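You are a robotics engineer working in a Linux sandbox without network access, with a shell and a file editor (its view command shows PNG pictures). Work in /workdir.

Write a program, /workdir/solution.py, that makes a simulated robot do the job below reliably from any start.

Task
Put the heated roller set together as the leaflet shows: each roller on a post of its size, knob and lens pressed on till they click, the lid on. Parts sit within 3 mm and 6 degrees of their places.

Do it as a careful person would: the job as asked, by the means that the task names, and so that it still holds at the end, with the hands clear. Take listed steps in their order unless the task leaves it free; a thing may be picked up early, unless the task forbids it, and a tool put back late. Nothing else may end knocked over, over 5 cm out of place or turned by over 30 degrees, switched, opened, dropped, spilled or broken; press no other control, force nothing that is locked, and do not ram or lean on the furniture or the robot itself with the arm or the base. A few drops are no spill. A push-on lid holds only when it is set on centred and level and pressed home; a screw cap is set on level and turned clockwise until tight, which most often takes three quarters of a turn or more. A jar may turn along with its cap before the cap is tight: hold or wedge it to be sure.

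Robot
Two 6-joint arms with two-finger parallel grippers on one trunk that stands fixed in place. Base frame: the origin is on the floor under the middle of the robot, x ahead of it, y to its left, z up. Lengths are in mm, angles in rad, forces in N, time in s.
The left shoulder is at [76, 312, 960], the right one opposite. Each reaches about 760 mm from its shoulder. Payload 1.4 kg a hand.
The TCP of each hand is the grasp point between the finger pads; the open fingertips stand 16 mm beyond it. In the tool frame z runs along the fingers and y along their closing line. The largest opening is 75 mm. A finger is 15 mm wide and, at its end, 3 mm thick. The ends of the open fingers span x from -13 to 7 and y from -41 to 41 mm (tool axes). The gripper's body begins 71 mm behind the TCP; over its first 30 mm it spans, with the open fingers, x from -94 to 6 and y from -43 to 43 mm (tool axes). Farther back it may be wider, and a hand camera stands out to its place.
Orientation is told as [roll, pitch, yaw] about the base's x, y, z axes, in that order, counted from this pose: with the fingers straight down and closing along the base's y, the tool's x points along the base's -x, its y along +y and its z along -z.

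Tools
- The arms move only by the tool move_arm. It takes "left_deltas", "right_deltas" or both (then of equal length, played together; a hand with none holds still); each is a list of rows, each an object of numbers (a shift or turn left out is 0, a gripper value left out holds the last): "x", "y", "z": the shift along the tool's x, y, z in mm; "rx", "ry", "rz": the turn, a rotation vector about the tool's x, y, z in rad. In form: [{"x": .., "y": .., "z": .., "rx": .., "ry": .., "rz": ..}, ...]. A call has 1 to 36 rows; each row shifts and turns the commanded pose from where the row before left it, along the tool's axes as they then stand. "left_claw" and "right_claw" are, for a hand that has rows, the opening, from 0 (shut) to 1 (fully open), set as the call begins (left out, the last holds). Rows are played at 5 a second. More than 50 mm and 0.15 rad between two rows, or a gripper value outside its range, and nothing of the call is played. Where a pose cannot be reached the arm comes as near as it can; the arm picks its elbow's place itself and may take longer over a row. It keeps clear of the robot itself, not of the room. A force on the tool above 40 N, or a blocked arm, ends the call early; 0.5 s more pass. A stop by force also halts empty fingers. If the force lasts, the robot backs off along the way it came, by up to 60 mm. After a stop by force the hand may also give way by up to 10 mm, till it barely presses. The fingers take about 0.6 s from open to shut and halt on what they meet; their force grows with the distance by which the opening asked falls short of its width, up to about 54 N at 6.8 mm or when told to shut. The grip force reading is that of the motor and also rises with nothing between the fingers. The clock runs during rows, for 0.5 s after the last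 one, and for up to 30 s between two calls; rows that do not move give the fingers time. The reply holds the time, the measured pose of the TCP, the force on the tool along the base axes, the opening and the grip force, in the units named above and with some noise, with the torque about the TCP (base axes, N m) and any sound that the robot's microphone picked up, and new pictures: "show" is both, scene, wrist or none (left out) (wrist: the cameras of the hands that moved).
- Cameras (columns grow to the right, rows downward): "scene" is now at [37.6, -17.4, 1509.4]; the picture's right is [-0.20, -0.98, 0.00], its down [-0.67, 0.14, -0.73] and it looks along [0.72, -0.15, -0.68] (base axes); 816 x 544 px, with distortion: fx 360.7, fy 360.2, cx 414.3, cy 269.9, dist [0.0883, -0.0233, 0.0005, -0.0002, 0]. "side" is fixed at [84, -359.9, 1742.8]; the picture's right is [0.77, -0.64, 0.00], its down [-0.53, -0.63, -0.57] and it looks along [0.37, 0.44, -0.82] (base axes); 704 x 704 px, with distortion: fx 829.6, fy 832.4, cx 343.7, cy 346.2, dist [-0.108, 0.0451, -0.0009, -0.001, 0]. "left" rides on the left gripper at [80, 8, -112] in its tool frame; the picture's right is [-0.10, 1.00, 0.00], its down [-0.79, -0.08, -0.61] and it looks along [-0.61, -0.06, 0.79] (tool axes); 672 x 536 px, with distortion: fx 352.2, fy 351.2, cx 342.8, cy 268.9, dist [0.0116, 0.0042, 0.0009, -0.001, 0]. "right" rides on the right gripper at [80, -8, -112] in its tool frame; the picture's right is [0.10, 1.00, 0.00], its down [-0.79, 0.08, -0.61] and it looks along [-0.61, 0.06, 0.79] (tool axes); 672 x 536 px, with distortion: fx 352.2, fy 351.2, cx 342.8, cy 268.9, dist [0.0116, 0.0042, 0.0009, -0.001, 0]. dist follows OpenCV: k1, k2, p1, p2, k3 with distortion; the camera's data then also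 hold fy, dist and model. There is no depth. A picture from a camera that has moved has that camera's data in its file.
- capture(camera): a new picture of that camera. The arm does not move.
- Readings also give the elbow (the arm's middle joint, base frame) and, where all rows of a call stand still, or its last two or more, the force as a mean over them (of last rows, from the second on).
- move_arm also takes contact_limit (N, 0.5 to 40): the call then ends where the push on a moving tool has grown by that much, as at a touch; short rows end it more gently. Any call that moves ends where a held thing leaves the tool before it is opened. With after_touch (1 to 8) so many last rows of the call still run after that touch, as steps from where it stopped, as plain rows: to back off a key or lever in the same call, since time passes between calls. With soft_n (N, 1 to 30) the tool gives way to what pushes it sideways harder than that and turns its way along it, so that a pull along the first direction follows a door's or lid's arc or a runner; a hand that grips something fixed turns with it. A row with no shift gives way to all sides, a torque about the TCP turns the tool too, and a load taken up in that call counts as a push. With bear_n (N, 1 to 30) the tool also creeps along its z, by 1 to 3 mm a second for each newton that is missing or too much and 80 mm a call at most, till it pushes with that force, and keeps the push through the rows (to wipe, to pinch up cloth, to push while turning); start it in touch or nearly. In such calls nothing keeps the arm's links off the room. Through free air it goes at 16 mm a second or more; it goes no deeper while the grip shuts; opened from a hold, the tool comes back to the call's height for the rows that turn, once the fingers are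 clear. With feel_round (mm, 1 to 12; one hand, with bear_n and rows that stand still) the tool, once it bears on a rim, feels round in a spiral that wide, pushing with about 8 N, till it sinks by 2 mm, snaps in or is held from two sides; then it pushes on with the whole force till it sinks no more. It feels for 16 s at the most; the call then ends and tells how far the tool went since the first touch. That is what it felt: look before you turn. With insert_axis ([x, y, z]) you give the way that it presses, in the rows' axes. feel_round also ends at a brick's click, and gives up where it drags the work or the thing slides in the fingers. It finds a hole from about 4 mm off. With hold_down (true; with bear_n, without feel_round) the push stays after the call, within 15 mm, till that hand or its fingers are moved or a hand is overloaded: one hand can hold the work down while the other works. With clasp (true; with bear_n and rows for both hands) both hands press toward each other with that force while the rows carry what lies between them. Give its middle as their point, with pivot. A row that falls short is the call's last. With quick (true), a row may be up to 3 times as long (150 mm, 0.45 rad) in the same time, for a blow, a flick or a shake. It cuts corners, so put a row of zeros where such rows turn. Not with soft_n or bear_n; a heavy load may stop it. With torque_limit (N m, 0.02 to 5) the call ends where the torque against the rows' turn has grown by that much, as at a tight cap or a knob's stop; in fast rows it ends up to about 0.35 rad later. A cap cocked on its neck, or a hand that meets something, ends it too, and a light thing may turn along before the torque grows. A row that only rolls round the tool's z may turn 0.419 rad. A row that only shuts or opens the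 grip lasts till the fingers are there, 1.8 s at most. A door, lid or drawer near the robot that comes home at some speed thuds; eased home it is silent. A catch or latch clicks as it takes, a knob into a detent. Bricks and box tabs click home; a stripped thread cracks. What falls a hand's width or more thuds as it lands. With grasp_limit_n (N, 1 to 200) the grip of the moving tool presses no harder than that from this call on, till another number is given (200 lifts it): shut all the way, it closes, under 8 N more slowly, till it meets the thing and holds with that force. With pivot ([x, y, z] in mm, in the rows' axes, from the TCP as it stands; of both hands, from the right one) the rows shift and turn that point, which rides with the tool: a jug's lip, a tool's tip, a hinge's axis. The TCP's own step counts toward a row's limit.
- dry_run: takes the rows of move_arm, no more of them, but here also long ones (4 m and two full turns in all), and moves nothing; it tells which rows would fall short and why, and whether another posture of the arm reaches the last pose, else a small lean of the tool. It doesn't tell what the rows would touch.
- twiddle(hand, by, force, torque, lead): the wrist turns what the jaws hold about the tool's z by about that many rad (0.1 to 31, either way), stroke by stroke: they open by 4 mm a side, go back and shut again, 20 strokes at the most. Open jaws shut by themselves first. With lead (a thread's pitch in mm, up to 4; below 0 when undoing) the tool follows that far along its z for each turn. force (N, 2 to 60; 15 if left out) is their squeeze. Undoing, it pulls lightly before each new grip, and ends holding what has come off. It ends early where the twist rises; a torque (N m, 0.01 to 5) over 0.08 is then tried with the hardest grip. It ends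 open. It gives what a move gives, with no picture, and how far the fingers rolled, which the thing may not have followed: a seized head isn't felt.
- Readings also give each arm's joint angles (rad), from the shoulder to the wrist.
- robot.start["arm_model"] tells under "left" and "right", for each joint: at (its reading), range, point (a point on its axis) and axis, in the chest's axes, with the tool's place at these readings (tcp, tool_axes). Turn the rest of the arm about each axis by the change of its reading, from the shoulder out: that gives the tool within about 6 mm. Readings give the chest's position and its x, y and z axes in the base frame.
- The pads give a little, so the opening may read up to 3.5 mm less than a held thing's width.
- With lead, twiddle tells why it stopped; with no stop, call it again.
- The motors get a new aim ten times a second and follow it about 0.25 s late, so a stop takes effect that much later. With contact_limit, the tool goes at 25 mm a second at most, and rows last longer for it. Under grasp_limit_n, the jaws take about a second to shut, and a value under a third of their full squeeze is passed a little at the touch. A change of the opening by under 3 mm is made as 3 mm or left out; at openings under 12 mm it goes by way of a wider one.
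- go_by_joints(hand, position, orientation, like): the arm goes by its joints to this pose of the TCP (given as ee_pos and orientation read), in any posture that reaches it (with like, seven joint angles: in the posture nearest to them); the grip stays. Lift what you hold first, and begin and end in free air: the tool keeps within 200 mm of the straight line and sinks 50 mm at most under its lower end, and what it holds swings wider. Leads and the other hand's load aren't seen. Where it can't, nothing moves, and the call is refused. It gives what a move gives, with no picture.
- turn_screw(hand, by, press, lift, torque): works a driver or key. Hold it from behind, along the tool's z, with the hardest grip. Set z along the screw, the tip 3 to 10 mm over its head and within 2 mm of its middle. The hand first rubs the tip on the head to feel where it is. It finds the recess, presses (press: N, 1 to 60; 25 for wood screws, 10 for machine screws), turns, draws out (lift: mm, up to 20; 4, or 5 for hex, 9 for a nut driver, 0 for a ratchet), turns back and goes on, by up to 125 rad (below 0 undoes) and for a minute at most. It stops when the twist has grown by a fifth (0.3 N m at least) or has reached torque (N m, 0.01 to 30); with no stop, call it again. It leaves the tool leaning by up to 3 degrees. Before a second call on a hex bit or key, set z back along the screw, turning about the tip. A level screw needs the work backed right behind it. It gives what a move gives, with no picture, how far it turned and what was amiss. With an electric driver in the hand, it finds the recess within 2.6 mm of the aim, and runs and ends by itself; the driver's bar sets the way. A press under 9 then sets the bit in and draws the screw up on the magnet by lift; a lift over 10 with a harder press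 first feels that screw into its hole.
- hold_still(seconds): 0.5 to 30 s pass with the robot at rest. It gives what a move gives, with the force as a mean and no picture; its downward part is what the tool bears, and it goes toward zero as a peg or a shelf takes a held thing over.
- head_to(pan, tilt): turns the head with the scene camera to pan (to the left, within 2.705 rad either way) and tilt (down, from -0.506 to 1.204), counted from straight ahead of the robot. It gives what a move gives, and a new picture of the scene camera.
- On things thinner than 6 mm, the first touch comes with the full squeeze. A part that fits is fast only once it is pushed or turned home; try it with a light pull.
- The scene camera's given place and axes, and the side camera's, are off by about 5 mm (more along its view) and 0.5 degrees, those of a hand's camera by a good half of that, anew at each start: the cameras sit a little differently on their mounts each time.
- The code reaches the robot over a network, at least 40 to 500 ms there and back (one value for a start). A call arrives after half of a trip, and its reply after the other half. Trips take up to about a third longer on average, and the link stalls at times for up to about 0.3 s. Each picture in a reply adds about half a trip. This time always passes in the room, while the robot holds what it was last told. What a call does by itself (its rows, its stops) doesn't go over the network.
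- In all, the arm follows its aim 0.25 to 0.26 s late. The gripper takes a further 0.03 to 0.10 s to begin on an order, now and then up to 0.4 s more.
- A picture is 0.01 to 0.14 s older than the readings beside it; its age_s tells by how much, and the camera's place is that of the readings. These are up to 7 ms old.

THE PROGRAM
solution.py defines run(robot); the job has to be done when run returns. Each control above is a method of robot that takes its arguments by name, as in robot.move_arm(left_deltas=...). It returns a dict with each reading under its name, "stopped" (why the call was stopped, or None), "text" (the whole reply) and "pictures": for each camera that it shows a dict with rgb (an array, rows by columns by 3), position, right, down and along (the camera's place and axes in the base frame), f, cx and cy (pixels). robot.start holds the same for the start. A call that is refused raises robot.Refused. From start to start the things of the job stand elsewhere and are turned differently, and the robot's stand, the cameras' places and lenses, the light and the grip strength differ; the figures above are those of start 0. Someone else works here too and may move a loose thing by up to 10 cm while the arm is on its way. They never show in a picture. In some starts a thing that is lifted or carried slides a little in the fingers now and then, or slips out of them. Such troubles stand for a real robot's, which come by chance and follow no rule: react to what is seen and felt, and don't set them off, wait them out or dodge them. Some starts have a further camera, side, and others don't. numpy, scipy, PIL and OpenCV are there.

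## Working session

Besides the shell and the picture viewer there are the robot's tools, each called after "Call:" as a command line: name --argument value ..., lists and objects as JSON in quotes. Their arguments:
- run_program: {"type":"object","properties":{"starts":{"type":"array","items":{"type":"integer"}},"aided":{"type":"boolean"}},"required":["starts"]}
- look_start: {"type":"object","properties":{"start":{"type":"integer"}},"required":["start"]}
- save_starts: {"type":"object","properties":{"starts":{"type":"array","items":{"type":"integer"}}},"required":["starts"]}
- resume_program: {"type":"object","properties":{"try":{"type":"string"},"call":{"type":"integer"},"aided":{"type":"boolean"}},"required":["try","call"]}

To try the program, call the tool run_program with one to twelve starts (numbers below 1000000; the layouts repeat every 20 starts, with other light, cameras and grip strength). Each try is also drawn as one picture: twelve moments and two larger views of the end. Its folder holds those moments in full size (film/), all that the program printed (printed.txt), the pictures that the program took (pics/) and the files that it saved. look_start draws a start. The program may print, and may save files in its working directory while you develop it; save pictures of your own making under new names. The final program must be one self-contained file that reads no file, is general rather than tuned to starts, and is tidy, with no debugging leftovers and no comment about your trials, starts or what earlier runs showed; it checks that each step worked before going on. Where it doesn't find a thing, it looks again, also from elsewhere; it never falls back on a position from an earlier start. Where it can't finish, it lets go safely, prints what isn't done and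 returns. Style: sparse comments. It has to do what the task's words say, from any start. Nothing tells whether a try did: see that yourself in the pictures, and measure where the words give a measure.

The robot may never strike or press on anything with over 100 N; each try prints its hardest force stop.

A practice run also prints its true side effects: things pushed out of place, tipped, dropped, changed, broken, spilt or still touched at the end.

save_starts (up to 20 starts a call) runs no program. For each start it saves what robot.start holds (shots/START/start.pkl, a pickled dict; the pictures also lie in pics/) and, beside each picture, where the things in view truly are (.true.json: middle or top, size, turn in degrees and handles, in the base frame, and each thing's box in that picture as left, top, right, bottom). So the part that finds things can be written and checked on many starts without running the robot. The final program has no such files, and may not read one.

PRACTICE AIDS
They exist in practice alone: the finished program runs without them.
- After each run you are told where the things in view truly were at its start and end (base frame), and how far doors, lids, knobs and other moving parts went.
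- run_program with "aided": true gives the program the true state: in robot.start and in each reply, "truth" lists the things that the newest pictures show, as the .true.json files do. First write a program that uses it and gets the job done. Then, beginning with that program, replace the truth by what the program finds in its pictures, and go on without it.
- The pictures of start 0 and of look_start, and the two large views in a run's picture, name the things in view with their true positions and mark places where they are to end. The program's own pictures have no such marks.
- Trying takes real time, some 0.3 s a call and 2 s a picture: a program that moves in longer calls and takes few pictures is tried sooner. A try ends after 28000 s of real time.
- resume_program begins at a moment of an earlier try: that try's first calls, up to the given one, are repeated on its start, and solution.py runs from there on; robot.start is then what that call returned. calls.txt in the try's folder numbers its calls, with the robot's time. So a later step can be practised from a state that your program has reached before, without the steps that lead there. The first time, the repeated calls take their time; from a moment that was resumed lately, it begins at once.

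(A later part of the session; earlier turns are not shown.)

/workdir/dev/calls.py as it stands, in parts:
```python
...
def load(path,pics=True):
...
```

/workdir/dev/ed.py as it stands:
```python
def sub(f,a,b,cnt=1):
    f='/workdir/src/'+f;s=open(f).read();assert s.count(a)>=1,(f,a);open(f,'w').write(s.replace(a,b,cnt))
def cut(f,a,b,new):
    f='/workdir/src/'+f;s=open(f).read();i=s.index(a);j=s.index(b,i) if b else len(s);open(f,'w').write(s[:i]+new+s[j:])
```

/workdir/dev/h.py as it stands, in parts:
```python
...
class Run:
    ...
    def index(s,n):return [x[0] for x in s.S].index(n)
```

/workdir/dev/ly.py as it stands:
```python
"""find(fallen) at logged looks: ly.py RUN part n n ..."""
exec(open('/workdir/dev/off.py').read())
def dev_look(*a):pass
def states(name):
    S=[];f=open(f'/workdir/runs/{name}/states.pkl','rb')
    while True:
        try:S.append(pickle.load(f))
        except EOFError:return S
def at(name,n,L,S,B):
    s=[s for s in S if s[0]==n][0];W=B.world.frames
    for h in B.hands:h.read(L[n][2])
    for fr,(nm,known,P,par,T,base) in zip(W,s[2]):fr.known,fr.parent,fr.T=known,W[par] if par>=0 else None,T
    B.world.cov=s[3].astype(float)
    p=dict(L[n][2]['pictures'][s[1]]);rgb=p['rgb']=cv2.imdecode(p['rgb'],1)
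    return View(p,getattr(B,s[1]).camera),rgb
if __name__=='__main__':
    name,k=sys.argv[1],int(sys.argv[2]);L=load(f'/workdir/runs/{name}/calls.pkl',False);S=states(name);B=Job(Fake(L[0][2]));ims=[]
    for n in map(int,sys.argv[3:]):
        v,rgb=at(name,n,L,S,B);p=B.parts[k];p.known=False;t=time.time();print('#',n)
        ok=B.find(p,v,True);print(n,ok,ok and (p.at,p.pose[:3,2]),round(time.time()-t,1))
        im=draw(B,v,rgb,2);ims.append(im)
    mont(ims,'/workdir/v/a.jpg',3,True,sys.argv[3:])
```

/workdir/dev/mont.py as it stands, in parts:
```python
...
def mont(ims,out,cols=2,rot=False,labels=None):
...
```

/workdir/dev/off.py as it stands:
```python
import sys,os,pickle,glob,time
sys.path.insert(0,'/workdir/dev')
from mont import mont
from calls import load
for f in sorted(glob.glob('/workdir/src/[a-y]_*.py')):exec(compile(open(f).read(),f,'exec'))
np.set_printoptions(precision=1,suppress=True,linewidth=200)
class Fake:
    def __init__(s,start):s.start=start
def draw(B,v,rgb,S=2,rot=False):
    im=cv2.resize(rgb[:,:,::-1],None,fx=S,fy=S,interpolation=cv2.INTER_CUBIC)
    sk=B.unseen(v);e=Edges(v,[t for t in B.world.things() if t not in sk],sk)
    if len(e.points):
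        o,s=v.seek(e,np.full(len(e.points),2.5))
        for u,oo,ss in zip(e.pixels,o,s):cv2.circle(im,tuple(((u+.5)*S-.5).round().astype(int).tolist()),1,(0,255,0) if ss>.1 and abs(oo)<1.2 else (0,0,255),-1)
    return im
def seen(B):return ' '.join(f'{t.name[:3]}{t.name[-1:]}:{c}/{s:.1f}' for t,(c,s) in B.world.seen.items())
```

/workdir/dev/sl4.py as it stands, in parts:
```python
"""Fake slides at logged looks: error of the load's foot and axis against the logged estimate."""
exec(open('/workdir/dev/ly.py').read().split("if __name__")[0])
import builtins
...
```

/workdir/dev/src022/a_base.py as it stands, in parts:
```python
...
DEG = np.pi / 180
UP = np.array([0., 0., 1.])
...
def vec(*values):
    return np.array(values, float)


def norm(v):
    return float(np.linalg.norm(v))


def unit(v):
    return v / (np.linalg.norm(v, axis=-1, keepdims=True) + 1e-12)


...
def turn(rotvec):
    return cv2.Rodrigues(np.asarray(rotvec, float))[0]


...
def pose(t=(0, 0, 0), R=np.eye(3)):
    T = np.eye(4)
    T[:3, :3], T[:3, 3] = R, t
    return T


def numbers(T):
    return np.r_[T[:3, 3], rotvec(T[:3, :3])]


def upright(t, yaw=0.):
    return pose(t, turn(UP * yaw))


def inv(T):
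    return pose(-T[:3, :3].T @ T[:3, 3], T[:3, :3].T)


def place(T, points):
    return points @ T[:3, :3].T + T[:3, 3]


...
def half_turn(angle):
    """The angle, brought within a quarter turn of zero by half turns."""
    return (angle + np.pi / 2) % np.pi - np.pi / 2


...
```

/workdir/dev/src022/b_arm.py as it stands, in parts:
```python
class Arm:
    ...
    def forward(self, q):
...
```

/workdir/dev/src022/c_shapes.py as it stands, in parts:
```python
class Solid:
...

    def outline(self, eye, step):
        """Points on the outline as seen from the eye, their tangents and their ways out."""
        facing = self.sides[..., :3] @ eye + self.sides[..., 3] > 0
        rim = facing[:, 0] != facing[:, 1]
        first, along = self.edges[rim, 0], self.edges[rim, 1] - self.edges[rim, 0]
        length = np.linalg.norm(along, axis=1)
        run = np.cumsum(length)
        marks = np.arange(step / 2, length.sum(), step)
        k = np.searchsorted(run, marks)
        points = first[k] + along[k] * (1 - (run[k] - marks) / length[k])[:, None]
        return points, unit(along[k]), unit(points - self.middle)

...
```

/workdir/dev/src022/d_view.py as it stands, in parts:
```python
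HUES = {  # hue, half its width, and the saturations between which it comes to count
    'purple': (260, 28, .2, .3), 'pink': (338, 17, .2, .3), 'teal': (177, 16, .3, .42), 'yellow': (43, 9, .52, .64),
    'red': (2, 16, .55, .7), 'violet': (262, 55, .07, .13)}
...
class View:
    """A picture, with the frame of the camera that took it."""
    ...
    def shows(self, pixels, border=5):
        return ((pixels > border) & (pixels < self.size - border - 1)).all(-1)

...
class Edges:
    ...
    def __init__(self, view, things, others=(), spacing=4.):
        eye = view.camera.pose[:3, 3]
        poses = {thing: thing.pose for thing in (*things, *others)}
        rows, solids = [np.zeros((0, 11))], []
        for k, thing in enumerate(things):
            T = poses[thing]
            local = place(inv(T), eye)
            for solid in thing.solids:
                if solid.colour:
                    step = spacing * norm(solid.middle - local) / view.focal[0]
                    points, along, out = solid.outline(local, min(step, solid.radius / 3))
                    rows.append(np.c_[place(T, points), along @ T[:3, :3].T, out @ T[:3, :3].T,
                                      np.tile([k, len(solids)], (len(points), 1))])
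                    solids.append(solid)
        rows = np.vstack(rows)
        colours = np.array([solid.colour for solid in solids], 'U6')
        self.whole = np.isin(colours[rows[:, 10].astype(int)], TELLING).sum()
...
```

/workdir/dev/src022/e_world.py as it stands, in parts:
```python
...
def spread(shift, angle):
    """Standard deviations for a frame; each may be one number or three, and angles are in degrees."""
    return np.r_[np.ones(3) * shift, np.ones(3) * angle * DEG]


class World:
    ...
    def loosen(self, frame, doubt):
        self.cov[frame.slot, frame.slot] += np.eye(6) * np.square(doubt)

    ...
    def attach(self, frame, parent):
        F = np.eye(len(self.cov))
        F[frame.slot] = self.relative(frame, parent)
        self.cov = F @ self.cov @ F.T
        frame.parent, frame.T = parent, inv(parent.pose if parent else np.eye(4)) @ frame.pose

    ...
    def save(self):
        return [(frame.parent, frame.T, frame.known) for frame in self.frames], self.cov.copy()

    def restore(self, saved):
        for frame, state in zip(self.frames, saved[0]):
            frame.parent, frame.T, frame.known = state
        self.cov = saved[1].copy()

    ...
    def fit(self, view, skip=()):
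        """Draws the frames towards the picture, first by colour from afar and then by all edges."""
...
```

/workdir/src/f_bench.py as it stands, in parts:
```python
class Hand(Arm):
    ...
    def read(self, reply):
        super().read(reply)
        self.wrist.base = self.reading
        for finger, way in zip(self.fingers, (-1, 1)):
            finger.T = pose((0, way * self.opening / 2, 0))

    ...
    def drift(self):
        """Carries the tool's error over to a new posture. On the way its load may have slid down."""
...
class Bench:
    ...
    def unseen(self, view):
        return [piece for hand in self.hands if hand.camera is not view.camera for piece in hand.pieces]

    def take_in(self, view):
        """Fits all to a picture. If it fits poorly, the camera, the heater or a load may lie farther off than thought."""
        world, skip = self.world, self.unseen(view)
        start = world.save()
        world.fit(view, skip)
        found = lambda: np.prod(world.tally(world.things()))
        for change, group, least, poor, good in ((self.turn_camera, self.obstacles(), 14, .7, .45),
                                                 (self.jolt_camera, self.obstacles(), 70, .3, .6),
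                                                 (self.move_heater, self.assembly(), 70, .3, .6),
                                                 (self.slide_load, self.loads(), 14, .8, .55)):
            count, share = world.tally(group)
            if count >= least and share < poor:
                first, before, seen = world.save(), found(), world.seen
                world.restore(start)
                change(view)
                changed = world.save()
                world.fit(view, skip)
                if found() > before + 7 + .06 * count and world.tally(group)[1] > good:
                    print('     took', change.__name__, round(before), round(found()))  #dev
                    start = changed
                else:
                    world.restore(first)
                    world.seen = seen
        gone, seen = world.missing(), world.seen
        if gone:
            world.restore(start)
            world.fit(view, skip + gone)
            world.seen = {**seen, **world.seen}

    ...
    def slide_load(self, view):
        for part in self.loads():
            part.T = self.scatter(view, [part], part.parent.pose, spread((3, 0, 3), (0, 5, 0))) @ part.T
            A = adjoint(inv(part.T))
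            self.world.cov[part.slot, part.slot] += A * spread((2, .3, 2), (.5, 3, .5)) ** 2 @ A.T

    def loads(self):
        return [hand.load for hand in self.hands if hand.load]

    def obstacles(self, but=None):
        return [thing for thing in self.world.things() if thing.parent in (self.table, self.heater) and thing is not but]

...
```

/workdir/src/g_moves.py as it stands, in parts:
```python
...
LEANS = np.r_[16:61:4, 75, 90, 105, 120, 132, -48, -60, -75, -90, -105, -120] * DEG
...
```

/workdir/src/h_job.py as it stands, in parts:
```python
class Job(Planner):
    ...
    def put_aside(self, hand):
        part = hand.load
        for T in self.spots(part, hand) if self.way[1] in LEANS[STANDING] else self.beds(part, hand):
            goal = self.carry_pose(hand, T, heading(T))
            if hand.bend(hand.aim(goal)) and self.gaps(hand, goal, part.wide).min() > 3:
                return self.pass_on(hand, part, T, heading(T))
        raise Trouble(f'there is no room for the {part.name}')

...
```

View /workdir/v/a.jpg

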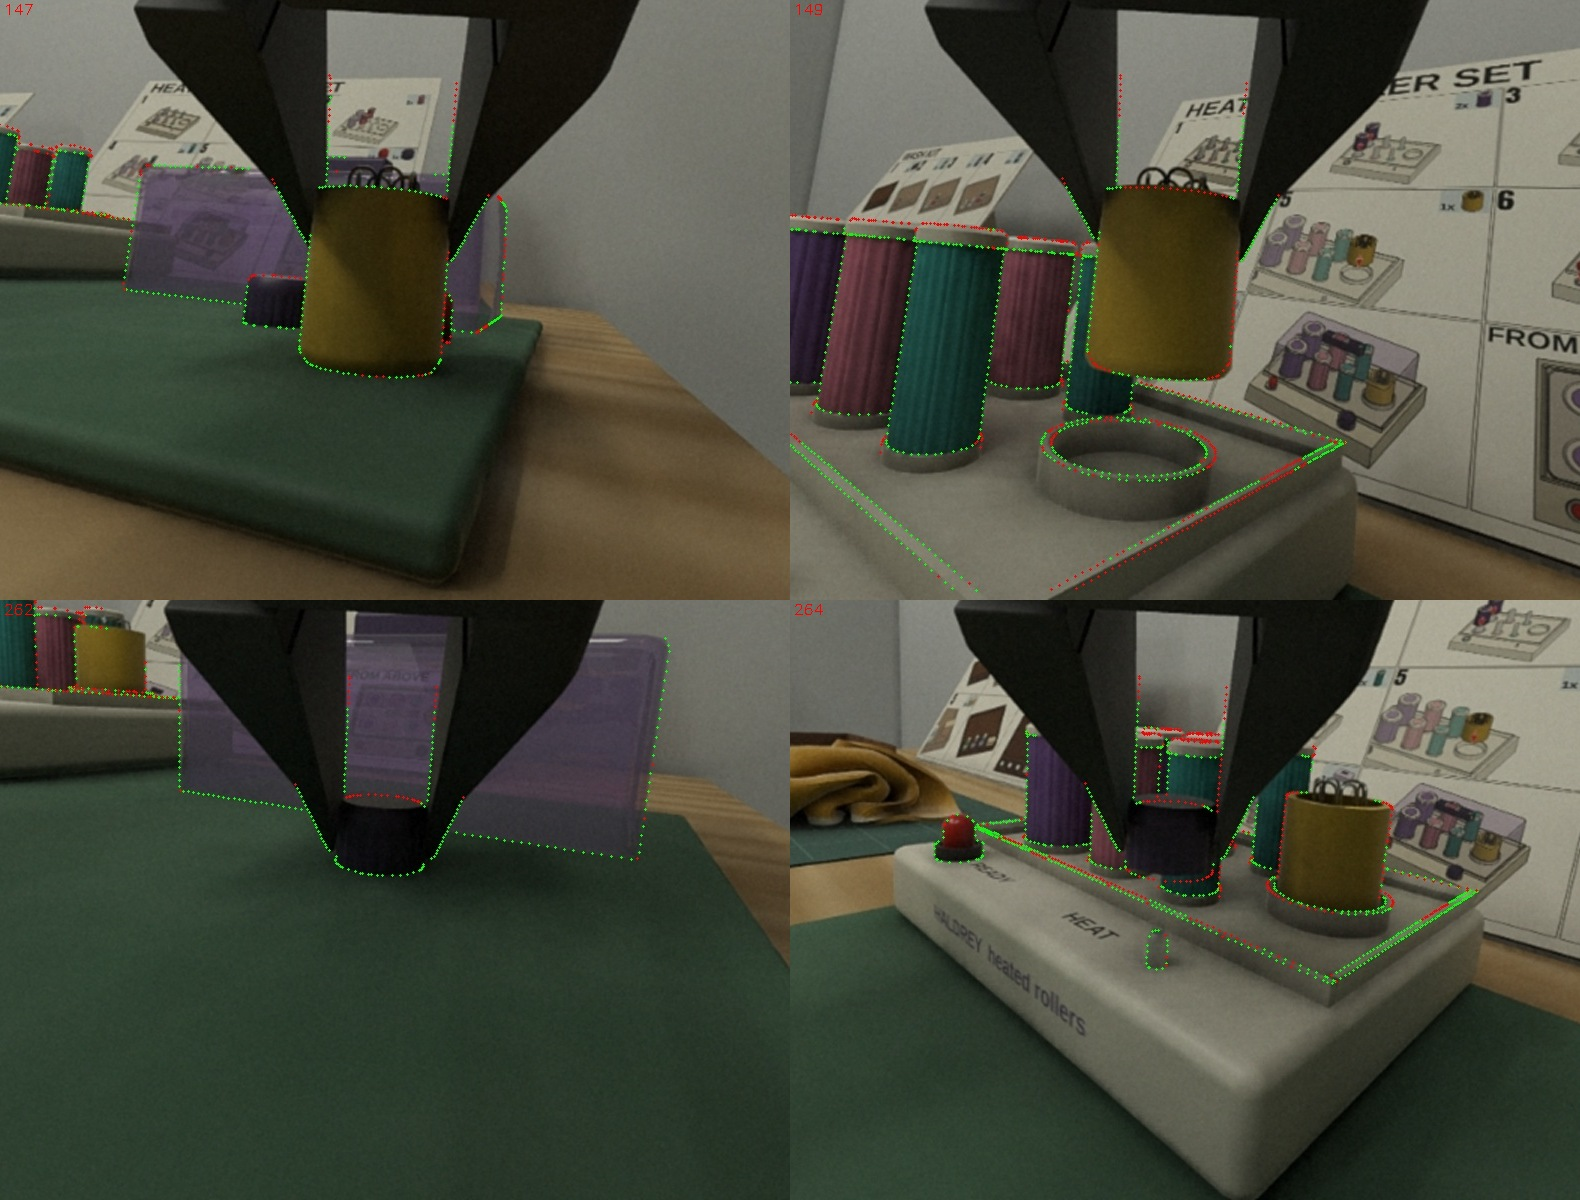

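```bash
cd /workdir; cat > dev/sl5.py <<'EOF'
"""Where the slide guess fires in logged runs, with the true error before and after."""
exec(open('/workdir/dev/ly.py').read().split("if __name__")[0])
import builtins
quiet=lambda *a:took.append(a[1:]) if 'took' in a[0] else None
N=0
for name in sys.argv[1:]:
    L=load(f'/workdir/runs/{name}/calls.pkl',False)
    try:S=states(name)
    except Exception:continue
    B=Job(Fake(L[0][2]));W=B.world;F=W.frames
    if len(S[0])<5 or len(S[0][2])!=len(F):print(name,'old');continue
    for a,s in zip(S,S[1:]):
        ls=[(j,l) for j,l in enumerate(s[4]) if l]
        if not ls:continue
        j,l=ls[0];h=B.hands[j];p=F[l]
        for e in B.hands:e.load=None
        at(name,a[0],L,S,B)
        if not a[4][j]:W.attach(p,h.tool);W.loosen(p,spread(.3,.5))
        for e in B.hands:e.looked=e.reading;e.effect=np.kron(np.eye(2),e.reading[:3,:3].T)@e.forward(e.q)[1]
        h.load=p;took=[];r=L[s[0]][2]
        for e in B.hands:e.read(r);e.drift()
        q=dict(r['pictures'][s[1]]);q['rgb']=cv2.imdecode(q['rgb'],1);v=View(q,getattr(B,s[1]).camera)
        print=quiet;B.take_in(v);print=builtins.print;N+=1
        if not any(t[0]=='slide_load' for t in took):continue
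        H=[t for x in L[:s[0]+1] for t in x[2].get('truth',[]) if 'heater' in t['name']][-1]
        c=[t for t in r.get('truth',[]) if p.name.split()[-1]==t['name'].split()[-1]]
        if not c:continue
        def err(T):
            x=place(upright(vec(*H['centre'][:2],748),half_turn((H['yaw']+90)*DEG))@T,UP*p.height/2);t=min(c,key=lambda t:norm(x-t['centre']))
            return (x-t['centre']).round(1),round(np.arccos(min(1,T[2,2]))/DEG,1),t['tilt']
        ref=inv(s[2][F.index(B.heater)][2])@s[2][l][2];now=inv(B.heater.pose)@p.pose
        print(name,s[0],p.name[:3],took[-1][1:],W.seen[p][0],'before',*err(ref),'after',*err(now),'foot moved',(now-ref)[:3,3],flush=True)
print(N,'looks')
EOF
(python3 dev/sl5.py 014_start2{0,1,2,3,4,5} 013_start1{0,1,2,3,4,5} > /tmp/a.txt 2>&1 &  python3 dev/sl5.py 014_start2{6,7,8,9} 014_start3{0,1} 013_start1{6,7,8,9} 013_start{8,9} > /tmp/b.txt 2>&1; wait); cat /tmp/a.txt /tmp/b.txt
```

```text
014_start20 94 sma (250, 264) 98 before [-1.7  0.9 -0.6] 0.8 1 after [ 0.4  0.5 -1.5] 3.9 1 foot moved [ 0.2 -0.1 -0.8]
014_start22 218 kno (443, 455) 44 before [ 0.3  0.4 -0.7] 0.1 0 after [ 4.  -1.2 -2.3] 5.4 0 foot moved [ 3.  -1.2 -1.5]
014_start23 78 med (361, 380) 109 before [-1.3  0.8 -0.3] 1.9 2 after [-2.7  0.8  0.4] 2.9 2 foot moved [-0.9 -0.   0.7]
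014_start23 356 lid (176, 268) 232 before [-2.   1.6 -1.3] 7.8 5 after [-0.2 -0.  -2. ] 5.1 5 foot moved [ 3.4 -3.  -0.9]
014_start24 107 sma (294, 308) 107 before [-0.8  0.3 -0.3] 0.8 1 after [ 0.2  0.1 -0.7] 2.7 1 foot moved [-0.  -0.  -0.4]
014_start24 149 pin (362, 395) 100 before [1.3 2.1 0.1] 0.2 4 after [-0.   0.9 -0.5] 4.4 4 foot moved [-2.8 -2.5 -0.5]
014_start24 151 pin (314, 336) 99 before [0.6 1.7 0.9] 0.8 4 after [-0.2  1.   0.4] 4.0 4 foot moved [-1.9 -1.6 -0.5]
014_start24 264 kno (204, 224) 44 before [ 0.6  0.9 -2.8] 0.2 0 after [ 6.6  6.3 -4.9] 7.6 0 foot moved [ 5.2  4.6 -2. ]
014_start24 270 kno (178, 209) 47 before [ 0.8  0.5 -2.1] 0.9 0 after [ 5.5  4.7 -3.6] 9.0 0 foot moved [ 3.7  3.3 -1.3]
014_start25 97 sma (227, 244) 101 before [-1.3 -0.  -0.3] 0.6 0 after [-0.5 -0.1 -0.7] 2.7 0 foot moved [-0.4  0.  -0.3]
013_start10 old
013_start11 old
013_start12 old
013_start13 old
013_start14 old
013_start15 old
179 looks
014_start28 16 lar (144, 173) 131 before [-1.5  0.8  0.3] 0.8 1 after [-1.   0.7 -0.2] 2.1 1 foot moved [-0.2  0.  -0.4]
014_start28 18 lar (147, 177) 131 before [-1.6  0.6 -0.3] 0.3 0 after [-1.1  0.6 -0.8] 1.4 0 foot moved [-0.2  0.  -0.4]
014_start28 59 med (224, 248) 117 before [-1.6  0.6 -0.1] 0.2 0 after [-0.9  0.5 -0.7] 2.4 0 foot moved [-0.6 -0.1 -0.6]
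014_start28 95 sma (257, 272) 98 before [-1.5  0.7 -0.7] 1.8 2 after [-0.5  0.6 -1.2] 2.5 2 foot moved [-0.3 -0.  -0.5]
014_start28 102 sma (314, 330) 99 before [-1.9  1.  -0.6] 0.5 1 after [-1.   0.9 -1.1] 2.7 1 foot moved [-0.3  0.  -0.6]
014_start28 225 kno (228, 239) 47 before [ 2.8  2.7 -1.3] 0.9 1 after [ 5.5  5.1 -2.6] 3.9 1 foot moved [ 2.3  2.2 -1.2]
014_start28 233 kno (202, 214) 47 before [ 3.2  2.5 -2.1] 1.3 2 after [ 7.3  6.4 -3.6] 2.1 2 foot moved [ 4.   3.8 -1.5]
014_start29 83 med (406, 420) 113 before [-0.8  0.5  0.6] 0.1 0 after [-2.2  0.5  1.3] 1.1 0 foot moved [-0.8 -0.1  0.8]
014_start29 253 kno (454, 467) 46 before [-0.3  0.4 -0.1] 0.7 1 after [ 6.2 -2.4 -3.3] 6.2 1 foot moved [ 5.7 -2.5 -3.1]
014_start29 259 kno (456, 467) 51 before [-0.2  0.4  0. ] 0.6 0 after [-0.2  0.4 -1.7] 9.2 0 foot moved [-1.2  0.7 -1.6]
014_start31 209 kno (214, 227) 45 before [ 1.2  1.6 -1. ] 2.0 1 after [ 5.2  4.7 -2.3] 3.9 1 foot moved [ 3.8  2.8 -1.3]
013_start16 old
013_start17 old
013_start18 old
013_start19 old
013_start8 old
013_start9 old
198 looks
```

```bash
cd /workdir; python3 - <<'EOF'
exec(open('dev/ed.py').read())
sub('f_bench.py','(self.slide_load, self.loads(), 14, .8, .55)','(self.slide_load, self.loads(), 14, .65, .55)')
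sub('f_bench.py','''    def loads(self):
        return [hand.load for hand in self.hands if hand.load]''','''    def loads(self):
        """The held parts that reach far enough out of the fingers to show how they lie."""
        return [hand.load for hand in self.hands if hand.load and hand.load.height > 30]''')
EOF
(python3 dev/sl4.py 1 014_start2{4,5,6,7} > /tmp/a.txt 2>&1 &  python3 dev/sl4.py 1 014_start2{8,9} 014_start3{0,1} > /tmp/b.txt 2>&1; wait); cat /tmp/a.txt /tmp/b.txt
```

```text
014_start24 16 lar slide [-5.7  0.1 -4.6] 0 [[0.6, -1.9, 5.9, 0.7], [0.6, -1.8, 5.7, 0.7]] ['slide_load']
014_start24 105 sma slide [-1.4 -0.   0.8] 5 [[2.4, -0.3, 4.8, 0.8], [2.0, -0.3, 4.4, 0.8]] []
014_start24 149 pin slide [-0.1  0.   0.1] 0 [[3.9, -0.5, 4.5, 0.8], [3.2, -0.6, 4.1, 0.6]] ['slide_load']
014_start24 171 len slide [ 0.  0. -1.] 8 [[3.8, 2.0, 8.4, 0.4]] []
014_start25 16 lar slide [ 0.6 -0.   1.3] -5 [[4.5, -0.9, 5.4, 0.5], [4.1, -0.7, 5.3, 0.5]] []
014_start25 57 med slide [-0.6  0.  -1.6] -7 [[6.3, -1.7, 7.6, 0.5], [6.1, -1.5, 7.6, 0.5]] []
014_start26 16 lar slide [-5. -0. -4.] -9 [[9.2, 6.9, 8.8, 0.3], [9.2, 6.9, 8.8, 0.2]] []
014_start26 35 lar slide [-1.  -0.  -1.8] 4 [[3.1, 0.3, 1.8, 0.7], [2.4, 0.3, 1.1, 0.7]] []
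014_start26 54 med slide [0.  0.  0.5] -2 [[2.0, -0.9, 1.2, 0.6], [2.0, -0.7, 1.4, 0.6]] []
014_start26 76 med slide [-0.1 -0.  -0.8] 3 [[2.6, -0.1, 2.1, 0.7], [2.0, -0.1, 1.5, 0.8]] []
014_start27 102 sma slide [-0.   0.1  0.4] -4 [[3.6, -1.0, 4.4, 0.6], [3.4, -0.9, 4.4, 0.6]] []
014_start27 178 len slide [-1.1 -0.  -2.2] 5 [[2.2, 1.2, 5.0, 0.5]] []
014_start27 236 kno slide [-1.7  0.  -2.2] 6 [[2.6, 0.3, 2.7, 0.7], [2.6, 0.2, 2.6, 0.8]] []
lar 8 rms side,z,tilt [3.7 2.5 4.2] share 0.69 took 0.5
med 8 rms side,z,tilt [2.4 0.6 2.9] share 0.74 took 0.38
sma 7 rms side,z,tilt [1.7 0.4 2.9] share 0.79 took 0.43
pin 3 rms side,z,tilt [1.8 0.3 2.4] share 0.62 took 0.67
len 6 rms side,z,tilt [2.  1.1 4.6] share 0.64 took 0.0
kno 3 rms side,z,tilt [1.6 0.9 2.2] share 0.75 took 0.0
lid 6 rms side,z,tilt [0.3 0.2 0.1] share 0.73 took 0.67
014_start28 57 med slide [-3.2  0.  -2.8] 5 [[4.6, 0.2, 5.4, 0.7], [4.2, -0.1, 5.5, 0.7]] []
014_start28 95 sma slide [-1.4  0.   0.8] 5 [[2.4, -0.4, 5.1, 0.8], [2.0, -0.5, 4.7, 0.8]] []
014_start28 161 len slide [ 0. -0. -1.] 8 [[3.9, 1.9, 8.4, 0.4]] []
014_start29 61 med slide [-0.6  0.  -1.6] -7 [[5.9, -1.4, 7.7, 0.5], [5.6, -1.2, 7.8, 0.5]] []
014_start30 56 med slide [-0.7 -0.  -1.1] -4 [[3.4, -1.0, 4.4, 0.6], [3.2, -0.8, 4.4, 0.7]] []
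014_start30 155 len slide [-0.5 -0.   0.2] 5 [[1.3, 0.1, 4.8, 0.6]] []
014_start31 17 lar slide [-3.1 -0.1 -3.7] 5 [[0.7, -1.4, 4.4, 0.7], [0.7, -1.4, 4.3, 0.8]] ['slide_load']
014_start31 209 kno slide [-2.8 -0.  -2.6] -7 [[1.7, 1.6, 8.4, 0.3], [1.1, 1.6, 9.0, 0.4]] []
lar 8 rms side,z,tilt [0.6 0.5 1.6] share 0.8 took 0.62
med 8 rms side,z,tilt [2.7 0.5 3.7] share 0.73 took 0.38
sma 8 rms side,z,tilt [1.2 0.3 2.4] share 0.77 took 0.5
pin 4 rms side,z,tilt [0.2 0.2 0.9] share 0.7 took 0.75
len 7 rms side,z,tilt [1.7 0.8 4.2] share 0.69 took 0.0
kno 4 rms side,z,tilt [0.9 0.8 4.9] share 0.54 took 0.0
lid 8 rms side,z,tilt [0.4 0.2 0.4] share 0.71 took 0.75
```

```bash
cd /workdir; cat > dev/sl6.py <<'EOF'
exec(open('/workdir/dev/ly.py').read().split("if __name__")[0])
ims=[]
for name,n,d,t in (('014_start25',57,(-.6,0,-1.6),-7),('014_start26',16,(-5,0,-4),-9),('014_start29',61,(-.6,0,-1.6),-7)):
    L=load(f'/workdir/runs/{name}/calls.pkl',False);S=states(name);B=Job(Fake(L[0][2]));W=B.world;F=W.frames
    v,rgb=at(name,n,L,S,B);s=[s for s in S if s[0]==n][0];j=int(s[1]=='right');h=B.hands[j];p=h.load=F[s[4][j]];T0=p.T
    ims.append(draw(B,v,rgb,2)[:700,300:1100])
    p.T=pose(d,turn((0,t*DEG,0)))@p.T;u=np.r_[1,1,1,57,57,57]
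    ims.append(draw(B,v,rgb,2)[:700,300:1100])
    for k in range(3):
        sv=W.save();B.slide_load(v);a=numbers(inv(T0)@p.T)*u;W.fit(v,B.unseen(v));print(name,a,numbers(inv(T0)@p.T)*u,W.seen[p])
        if k==0:ims.append(draw(B,v,rgb,2)[:700,300:1100])
        W.restore(sv)
mont(ims,'/workdir/v/a.jpg',3,True,list('123456789'))
EOF
python3 dev/sl6.py
```

```text
014_start25 [ 9.6 -5.5 -5.9 -3.1 -5.3 -0. ] [ 7.7 -4.2 -4.9 -1.  -2.  -0.3] (np.int64(105), np.float64(0.4380952380952381))
014_start25 [ 13.7  -7.9  -6.4  -6.8 -11.9  -0. ] [ 12.9  -6.7  -5.3  -6.5 -12.6   0.1] (np.int64(115), np.float64(0.3652173913043478))
014_start25 [ 11.2  -6.4  -4.2  -7.7 -13.4  -0. ] [ 12.   -6.3  -4.6  -7.4 -14.    0. ] (np.int64(119), np.float64(0.3949579831932773))
014_start26 [ 15.6   0.7  -4.    0.8 -16.2   0.1] [ 10.8   1.4  -3.4   1.4 -11.9   0.2] (np.int64(133), np.float64(0.39849624060150374))
014_start26 [ 16.6   0.8  -4.1   0.8 -17.    0.1] [ 11.1   1.4  -3.5   1.5 -12.2   0.2] (np.int64(133), np.float64(0.40601503759398494))
014_start26 [ 4.   0.2 -0.9  0.1 -2.9  0. ] [-0.3 -0.  -0.9 -0.1  2.3  0. ] (np.int64(127), np.float64(0.6220472440944882))
014_start29 [ 12.5  -6.3  -5.5  -6.8 -13.5  -0.1] [ 10.3  -4.8  -4.7  -5.9 -12.5  -0.1] (np.int64(122), np.float64(0.4262295081967213))
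014_start29 [ 13.8  -6.9  -6.7  -6.1 -12.1  -0.1] [ 10.5  -4.8  -5.   -5.3 -11.6  -0.1] (np.int64(120), np.float64(0.38333333333333336))
014_start29 [ 11.5  -5.8  -4.5  -6.9 -13.7  -0.1] [ 10.1  -4.8  -4.6  -6.  -12.7  -0.2] (np.int64(123), np.float64(0.4065040650406504))
```

View /workdir/v/a.jpg

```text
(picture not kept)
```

```bash
cd /workdir; python3 - <<'EOF'
exec(open('dev/ed.py').read())
sub('c_shapes.py','''    def outline(self, eye, step):''','''    def shows(self, eye):
        """A flat mark is lost when it is seen from the side."""
        flat = self.colour in HUES and np.ptp(self.corners[:, 2]) < 1
        return self.colour and not (flat and abs(unit(eye - self.middle)[2]) < .3)

    def outline(self, eye, step):''')
sub('d_view.py','if solid.colour:','if solid.shows(local):')
EOF
python3 dev/sl6.py
(python3 dev/sl4.py 1 014_start2{4,5,6,7} > /tmp/a.txt 2>&1 &  python3 dev/sl4.py 1 014_start2{8,9} 014_start3{0,1} > /tmp/b.txt 2>&1; wait); cat /tmp/a.txt /tmp/b.txt
```

```text
014_start25 [ 2.1 -1.2  1.1 -2.3 -4.1 -0. ] [-0.6  0.3 -0.2  0.4  0.9  0.4] (np.int64(76), np.float64(0.9210526315789473))
014_start25 [ 4.  -2.3  0.1 -2.8 -4.9 -0. ] [-0.5  0.3 -0.4  0.5  1.   0.4] (np.int64(76), np.float64(0.9078947368421053))
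014_start25 [ 5.4 -3.1  0.  -3.9 -6.7 -0. ] [-0.5  0.3 -0.3  0.4  0.8  0.4] (np.int64(76), np.float64(0.9210526315789473))
014_start26 [ 0.3  0.  -0.  -0.   0.1 -0. ] [-0.2 -0.  -0.8 -0.1  2.2 -0. ] (np.int64(83), np.float64(0.9518072289156626))
014_start26 [ 1.8  0.1 -1.2  0.1 -1.9  0. ] [-0.3 -0.  -0.9 -0.1  2.2  0. ] (np.int64(83), np.float64(0.9518072289156626))
014_start26 [ 2.1  0.1 -0.2  0.2 -3.2  0. ] [-0.1 -0.  -0.  -0.   0.  -0.2] (np.int64(86), np.float64(0.9069767441860465))
014_start29 [ 2.2 -1.1  1.  -2.1 -4.2 -0. ] [-0.3  0.1 -0.1  0.2  0.5  0.3] (np.int64(77), np.float64(0.935064935064935))
014_start29 [ 4.  -2.   0.  -2.6 -5.1 -0. ] [-0.2  0.1 -0.2  0.3  0.6  0.2] (np.int64(78), np.float64(0.9102564102564102))
014_start29 [ 3.9 -2.   0.3 -2.3 -4.6 -0. ] [-0.2  0.1 -0.2  0.3  0.6  0.2] (np.int64(78), np.float64(0.9230769230769231))
014_start24 105 sma slide [-1.4 -0.   0.8] 5 [[2.4, -0.3, 4.8, 0.9], [2.0, -0.3, 4.4, 0.9]] []
014_start24 126 sma slide [-3.  -0.  -0.6] 4 [[2.1, 0.3, 4.4, 0.9], [1.8, 0.1, 4.3, 0.9]] []
014_start24 149 pin slide [-0.1  0.   0.1] 0 [[3.8, -0.5, 4.2, 0.8], [3.1, -0.6, 3.9, 0.6]] ['slide_load']
014_start24 171 len slide [ 0.  0. -1.] 8 [[3.8, 2.0, 8.4, 0.4]] []
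014_start24 307 lid slide [-4.5 -0.  -4.6] 2 [[2.2, -0.7, 0.4, 0.8]] ['slide_load']
014_start25 16 lar slide [ 0.6 -0.   1.3] -5 [[4.5, -0.9, 5.4, 0.7], [4.1, -0.7, 5.2, 0.7]] []
014_start25 57 med slide [-0.6  0.  -1.6] -7 [[6.3, -1.7, 7.6, 0.7], [6.1, -1.5, 7.6, 0.8]] []
014_start26 54 med slide [0.  0.  0.5] -2 [[2.0, -0.9, 1.2, 0.9], [2.1, -0.7, 1.4, 0.9]] []
014_start26 97 sma slide [-3.8 -0.  -3. ] -3 [[2.8, 5.7, 3.5, 0.7], [2.4, 5.7, 3.4, 0.7]] []
014_start27 56 med slide [-1.3  0.   0.6] 5 [[2.4, -1.1, 4.4, 0.7], [2.0, -1.1, 4.1, 0.7]] []
014_start27 102 sma slide [-0.   0.1  0.4] -4 [[3.6, -1.0, 4.4, 0.9], [3.4, -0.9, 4.3, 0.9]] []
014_start27 121 sma slide [-0.8 -0.  -2.1] 5 [[5.0, 2.1, 5.6, 0.9], [4.7, 2.0, 5.6, 0.7]] []
014_start27 178 len slide [-1.1 -0.  -2.2] 5 [[2.2, 1.2, 5.0, 0.5]] []
014_start27 236 kno slide [-1.7  0.  -2.2] 6 [[2.6, 0.3, 2.7, 0.7], [2.6, 0.2, 2.6, 0.8]] []
lar 8 rms side,z,tilt [1.5 0.5 2.1] share 0.84 took 0.75
med 8 rms side,z,tilt [2.4 0.8 3.1] share 0.88 took 0.5
sma 7 rms side,z,tilt [2.6 2.3 3.9] share 0.86 took 0.14
pin 3 rms side,z,tilt [1.8 0.3 2.2] share 0.62 took 0.67
len 6 rms side,z,tilt [2.  1.1 4.6] share 0.63 took 0.0
kno 3 rms side,z,tilt [1.6 0.2 2.1] share 0.64 took 0.0
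lid 6 rms side,z,tilt [0.9 0.3 0.2] share 0.73 took 0.67
014_start28 57 med slide [-3.2  0.  -2.8] 5 [[4.6, 0.2, 5.4, 0.7], [4.2, -0.1, 5.5, 0.7]] []
014_start28 95 sma slide [-1.4  0.   0.8] 5 [[2.4, -0.4, 5.1, 0.8], [2.0, -0.5, 4.7, 0.9]] []
014_start28 120 sma slide [-3.1 -0.1 -0.5] 4 [[2.1, 0.4, 4.3, 0.8], [1.9, 0.3, 4.1, 0.9]] []
014_start28 161 len slide [ 0. -0. -1.] 8 [[3.9, 1.9, 8.4, 0.4]] []
014_start29 17 lar slide [0.6 0.  1.3] -5 [[4.3, -1.5, 4.6, 0.7], [4.0, -1.4, 4.4, 0.8]] []
014_start29 61 med slide [-0.6  0.  -1.6] -7 [[5.9, -1.4, 7.7, 0.7], [5.6, -1.2, 7.8, 0.8]] []
014_start30 56 med slide [-0.7 -0.  -1.1] -4 [[3.4, -1.0, 4.4, 0.9], [3.2, -0.8, 4.4, 1.0]] []
014_start30 115 sma slide [-0.1 -0.  -2.8] 6 [[6.6, 3.2, 6.0, 0.7], [6.2, 2.7, 6.3, 0.7]] []
014_start30 155 len slide [-0.5 -0.   0.2] 5 [[1.3, 0.1, 4.8, 0.6]] []
014_start31 17 lar slide [-3.1 -0.1 -3.7] 5 [[0.7, -1.4, 4.4, 0.9], [0.7, -1.4, 4.3, 0.9]] ['slide_load']
014_start31 121 sma slide [-3.2  0.  -3.8] 5 [[4.0, 1.5, 5.1, 0.7], [3.7, 1.3, 5.2, 0.7]] []
014_start31 209 kno slide [-2.8 -0.  -2.6] -7 [[1.7, 1.6, 8.4, 0.3], [1.1, 1.7, 9.0, 0.4]] []
lar 8 rms side,z,tilt [1.5 0.8 2.3] share 0.82 took 0.5
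med 8 rms side,z,tilt [2.7 0.6 3.7] share 0.82 took 0.38
sma 8 rms side,z,tilt [2.8 1.1 3.8] share 0.83 took 0.25
pin 4 rms side,z,tilt [0.8 0.3 1.7] share 0.69 took 0.5
len 7 rms side,z,tilt [1.7 0.8 4.2] share 0.69 took 0.0
kno 4 rms side,z,tilt [0.9 0.9 4.9] share 0.55 took 0.0
lid 8 rms side,z,tilt [0.4 0.2 0.4] share 0.71 took 0.75
```

```bash
cd /workdir; sed -i 's/(self.slide_load, self.loads(), 14, .65, .55)/(self.slide_load, self.loads(), 14, .87, .6)/' src/f_bench.py
(python3 dev/sl4.py 1 014_start2{4,5,6,7} > /tmp/a.txt 2>&1;python3 dev/sl5.py 014_start2{0,1,2,3,4,5} >> /tmp/a.txt 2>&1) &  (python3 dev/sl4.py 1 014_start2{8,9} 014_start3{0,1} > /tmp/b.txt 2>&1; python3 dev/sl5.py 014_start2{6,7,8,9} 014_start3{0,1} >> /tmp/b.txt 2>&1); wait; cat /tmp/a.txt /tmp/b.txt
```

```text
014_start24 59 med slide [-3.1  0.  -2.9] 5 [[1.2, -1.4, 6.0, 0.9], [1.2, -1.4, 5.8, 0.8]] ['slide_load']
014_start24 105 sma slide [-1.4 -0.   0.8] 5 [[2.4, -0.3, 4.8, 0.9], [2.0, -0.3, 4.4, 0.9]] []
014_start24 126 sma slide [-3.  -0.  -0.6] 4 [[2.1, 0.3, 4.4, 0.9], [1.8, 0.1, 4.3, 0.9]] []
014_start24 149 pin slide [-0.1  0.   0.1] 0 [[3.8, -0.6, 4.4, 0.8], [3.1, -0.6, 4.0, 0.6]] ['slide_load']
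014_start24 171 len slide [ 0.  0. -1.] 8 [[3.8, 2.0, 8.4, 0.4]] []
014_start26 54 med slide [0.  0.  0.5] -2 [[2.0, -0.9, 1.2, 0.9], [2.1, -0.7, 1.4, 0.9]] []
014_start27 102 sma slide [-0.   0.1  0.4] -4 [[3.6, -1.0, 4.4, 0.9], [3.4, -0.9, 4.3, 0.9]] []
014_start27 121 sma slide [-0.8 -0.  -2.1] 5 [[5.0, 2.1, 5.6, 0.9], [4.7, 2.0, 5.6, 0.7]] []
014_start27 178 len slide [-1.1 -0.  -2.2] 5 [[2.2, 1.2, 5.0, 0.5]] []
014_start27 236 kno slide [-1.7  0.  -2.2] 6 [[2.6, 0.3, 2.7, 0.7], [2.6, 0.2, 2.6, 0.8]] []
lar 8 rms side,z,tilt [0.2 0.4 1.2] share 0.87 took 0.88
med 8 rms side,z,tilt [0.9 0.7 2.4] share 0.9 took 0.75
sma 7 rms side,z,tilt [2.5 0.9 3.7] share 0.89 took 0.29
pin 3 rms side,z,tilt [1.8 0.4 2.3] share 0.62 took 0.67
len 6 rms side,z,tilt [2.  1.1 4.6] share 0.63 took 0.0
kno 3 rms side,z,tilt [1.6 0.2 2.1] share 0.64 took 0.0
lid 6 rms side,z,tilt [0.5 0.2 0.2] share 0.73 took 0.67
014_start23 356 lid (176, 270) 232 before [-2.   1.6 -1.3] 7.8 5 after [-0.2 -0.  -2. ] 5.1 5 foot moved [ 3.4 -3.  -1. ]
014_start24 149 pin (363, 393) 100 before [1.3 2.1 0.1] 0.2 4 after [ 0.1  1.  -0.5] 4.7 4 foot moved [-2.8 -2.5 -0.6]
179 looks
014_start28 95 sma slide [-1.4  0.   0.8] 5 [[2.4, -0.4, 5.1, 0.8], [2.0, -0.5, 4.7, 0.9]] []
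014_start28 120 sma slide [-3.1 -0.1 -0.5] 4 [[2.1, 0.4, 4.3, 0.8], [1.9, 0.3, 4.1, 0.9]] []
014_start28 161 len slide [ 0. -0. -1.] 8 [[3.9, 1.9, 8.4, 0.4]] []
014_start30 56 med slide [-0.7 -0.  -1.1] -4 [[3.4, -1.0, 4.4, 0.9], [3.2, -0.8, 4.4, 1.0]] []
014_start30 96 sma slide [-3.5  0.  -1.8] -8 [[2.8, -0.5, 5.9, 0.9], [2.5, -0.3, 5.1, 0.9]] ['slide_load']
014_start30 155 len slide [-0.5 -0.   0.2] 5 [[1.3, 0.1, 4.8, 0.6]] []
014_start31 17 lar slide [-3.1 -0.1 -3.7] 5 [[0.7, -1.4, 4.4, 0.9], [0.7, -1.4, 4.3, 0.9]] ['slide_load']
014_start31 121 sma slide [-3.2  0.  -3.8] 5 [[4.0, 1.5, 5.1, 0.7], [3.7, 1.3, 5.2, 0.7]] []
014_start31 209 kno slide [-2.8 -0.  -2.6] -7 [[1.7, 1.6, 8.4, 0.3], [1.1, 1.7, 9.0, 0.4]] []
lar 8 rms side,z,tilt [0.5 0.7 1.7] share 0.86 took 0.75
med 8 rms side,z,tilt [1.2 0.5 1.8] share 0.88 took 0.62
sma 8 rms side,z,tilt [2.  0.6 3.5] share 0.87 took 0.38
pin 4 rms side,z,tilt [0.8 0.3 1.6] share 0.69 took 0.5
len 7 rms side,z,tilt [1.7 0.8 4.2] share 0.69 took 0.0
kno 4 rms side,z,tilt [0.9 0.9 4.9] share 0.55 took 0.0
lid 8 rms side,z,tilt [0.5 0.2 0.4] share 0.71 took 0.75
014_start30 77 med (387, 425) 117 before [-1.4  0.8  0.1] 0.4 0 after [-3.2  1.   1.2] 1.1 0 foot moved [-1.   0.1  1.1]
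198 looks
```

```bash
cd /workdir; cat > dev/pa.py <<'EOF'
"""put_aside offline: at each logged look with a load, is there a place?"""
exec(open('/workdir/dev/ly.py').read().split("if __name__")[0])
for name in sys.argv[1:]:
    L=load(f'/workdir/runs/{name}/calls.pkl',False);S=states(name);B=Job(Fake(L[0][2]));W=B.world;F=W.frames
    at(name,[s for s in S if all(x[1] for x in s[2])][0][0],L,S,B)
    B.footprints=np.vstack([place(t.pose,t.solids[0].corners) for t in B.obstacles()])[:,:2]
    out=[]
    for a,s in zip(S,S[1:]):
        ls=[(j,l) for j,l in enumerate(s[4]) if l and not a[4][j]]
        if not ls:continue
        j,l=ls[0];h=B.hands[j];at(name,s[0],L,S,B);h.load=p=F[l];B.way=h,LEANS[3];t=time.time()
        B.pass_on=lambda hand,part,T,az:out.append(f'{h.side[0]}:{p.name[:3]}{T[:2,3].round().astype(int).tolist()}/{time.time()-t:.1f}s')
        try:B.put_aside(h)
        except Trouble:out.append(f'{h.side[0]}:{p.name[:3]} NONE {time.time()-t:.1f}s')
        h.load=None
    print(name,*out)
EOF
python3 dev/pa.py 024_start9 014_start2{0,1,2,3,4}
```

```text
024_start9 l:lar NONE 0.7s l:lar NONE 1.1s l:med NONE 0.9s
014_start20 l:lar NONE 1.4s l:lar[504, 251]/0.0s l:med[504, 251]/0.0s l:med[504, 251]/0.0s l:sma[504, 251]/0.0s l:sma[504, 251]/0.0s l:pin[504, 71]/0.1s r:len[519, -199]/0.0s l:len[504, 251]/0.0s l:kno NONE 2.0s r:lid[519, -199]/0.0s l:lid[519, -64]/0.5s
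014_start21 l:lar NONE 0.7s l:lar[507, 254]/0.0s l:med[507, 254]/0.0s l:med[507, 254]/0.0s l:sma[507, 254]/0.0s l:sma[507, 254]/0.0s l:pin[507, 44]/0.1s r:len[522, -196]/0.0s l:len[507, 254]/0.0s l:kno NONE 1.9s r:lid[522, -196]/0.0s l:lid[522, -46]/0.5s l:lid[522, -46]/0.6s
014_start22 l:lar NONE 0.8s l:lar[496, 252]/0.0s l:med[496, 252]/0.0s l:med[496, 252]/0.0s l:sma[496, 252]/0.0s l:sma[496, 252]/0.0s l:pin[511, 12]/0.2s r:len[511, -198]/0.0s l:len[496, 252]/0.0s l:kno[496, 252]/0.0s r:lid[511, -198]/0.0s l:lid[511, -63]/0.4s
014_start23 l:lar NONE 0.7s l:lar NONE 0.8s l:med[514, 41]/0.1s l:med[514, 41]/0.1s l:sma[514, 41]/0.2s l:sma[514, 41]/0.1s l:pin[514, 26]/0.2s r:len[514, -199]/0.0s l:len[514, 266]/0.0s r:kno[514, -199]/0.0s l:kno NONE 1.3s r:lid[514, -199]/0.0s l:lid[514, -64]/0.4s l:lid[514, -64]/0.4s
014_start24 l:lar NONE 0.8s l:lar NONE 0.9s l:med NONE 1.0s l:med[505, 32]/0.1s l:sma[505, 257]/0.0s l:sma[505, 257]/0.0s r:pin[490, -208]/0.0s r:len[490, -208]/0.0s l:len[505, 257]/0.0s r:kno[490, -208]/0.0s r:lid[490, -208]/0.0s l:lid[490, -103]/0.7s
```

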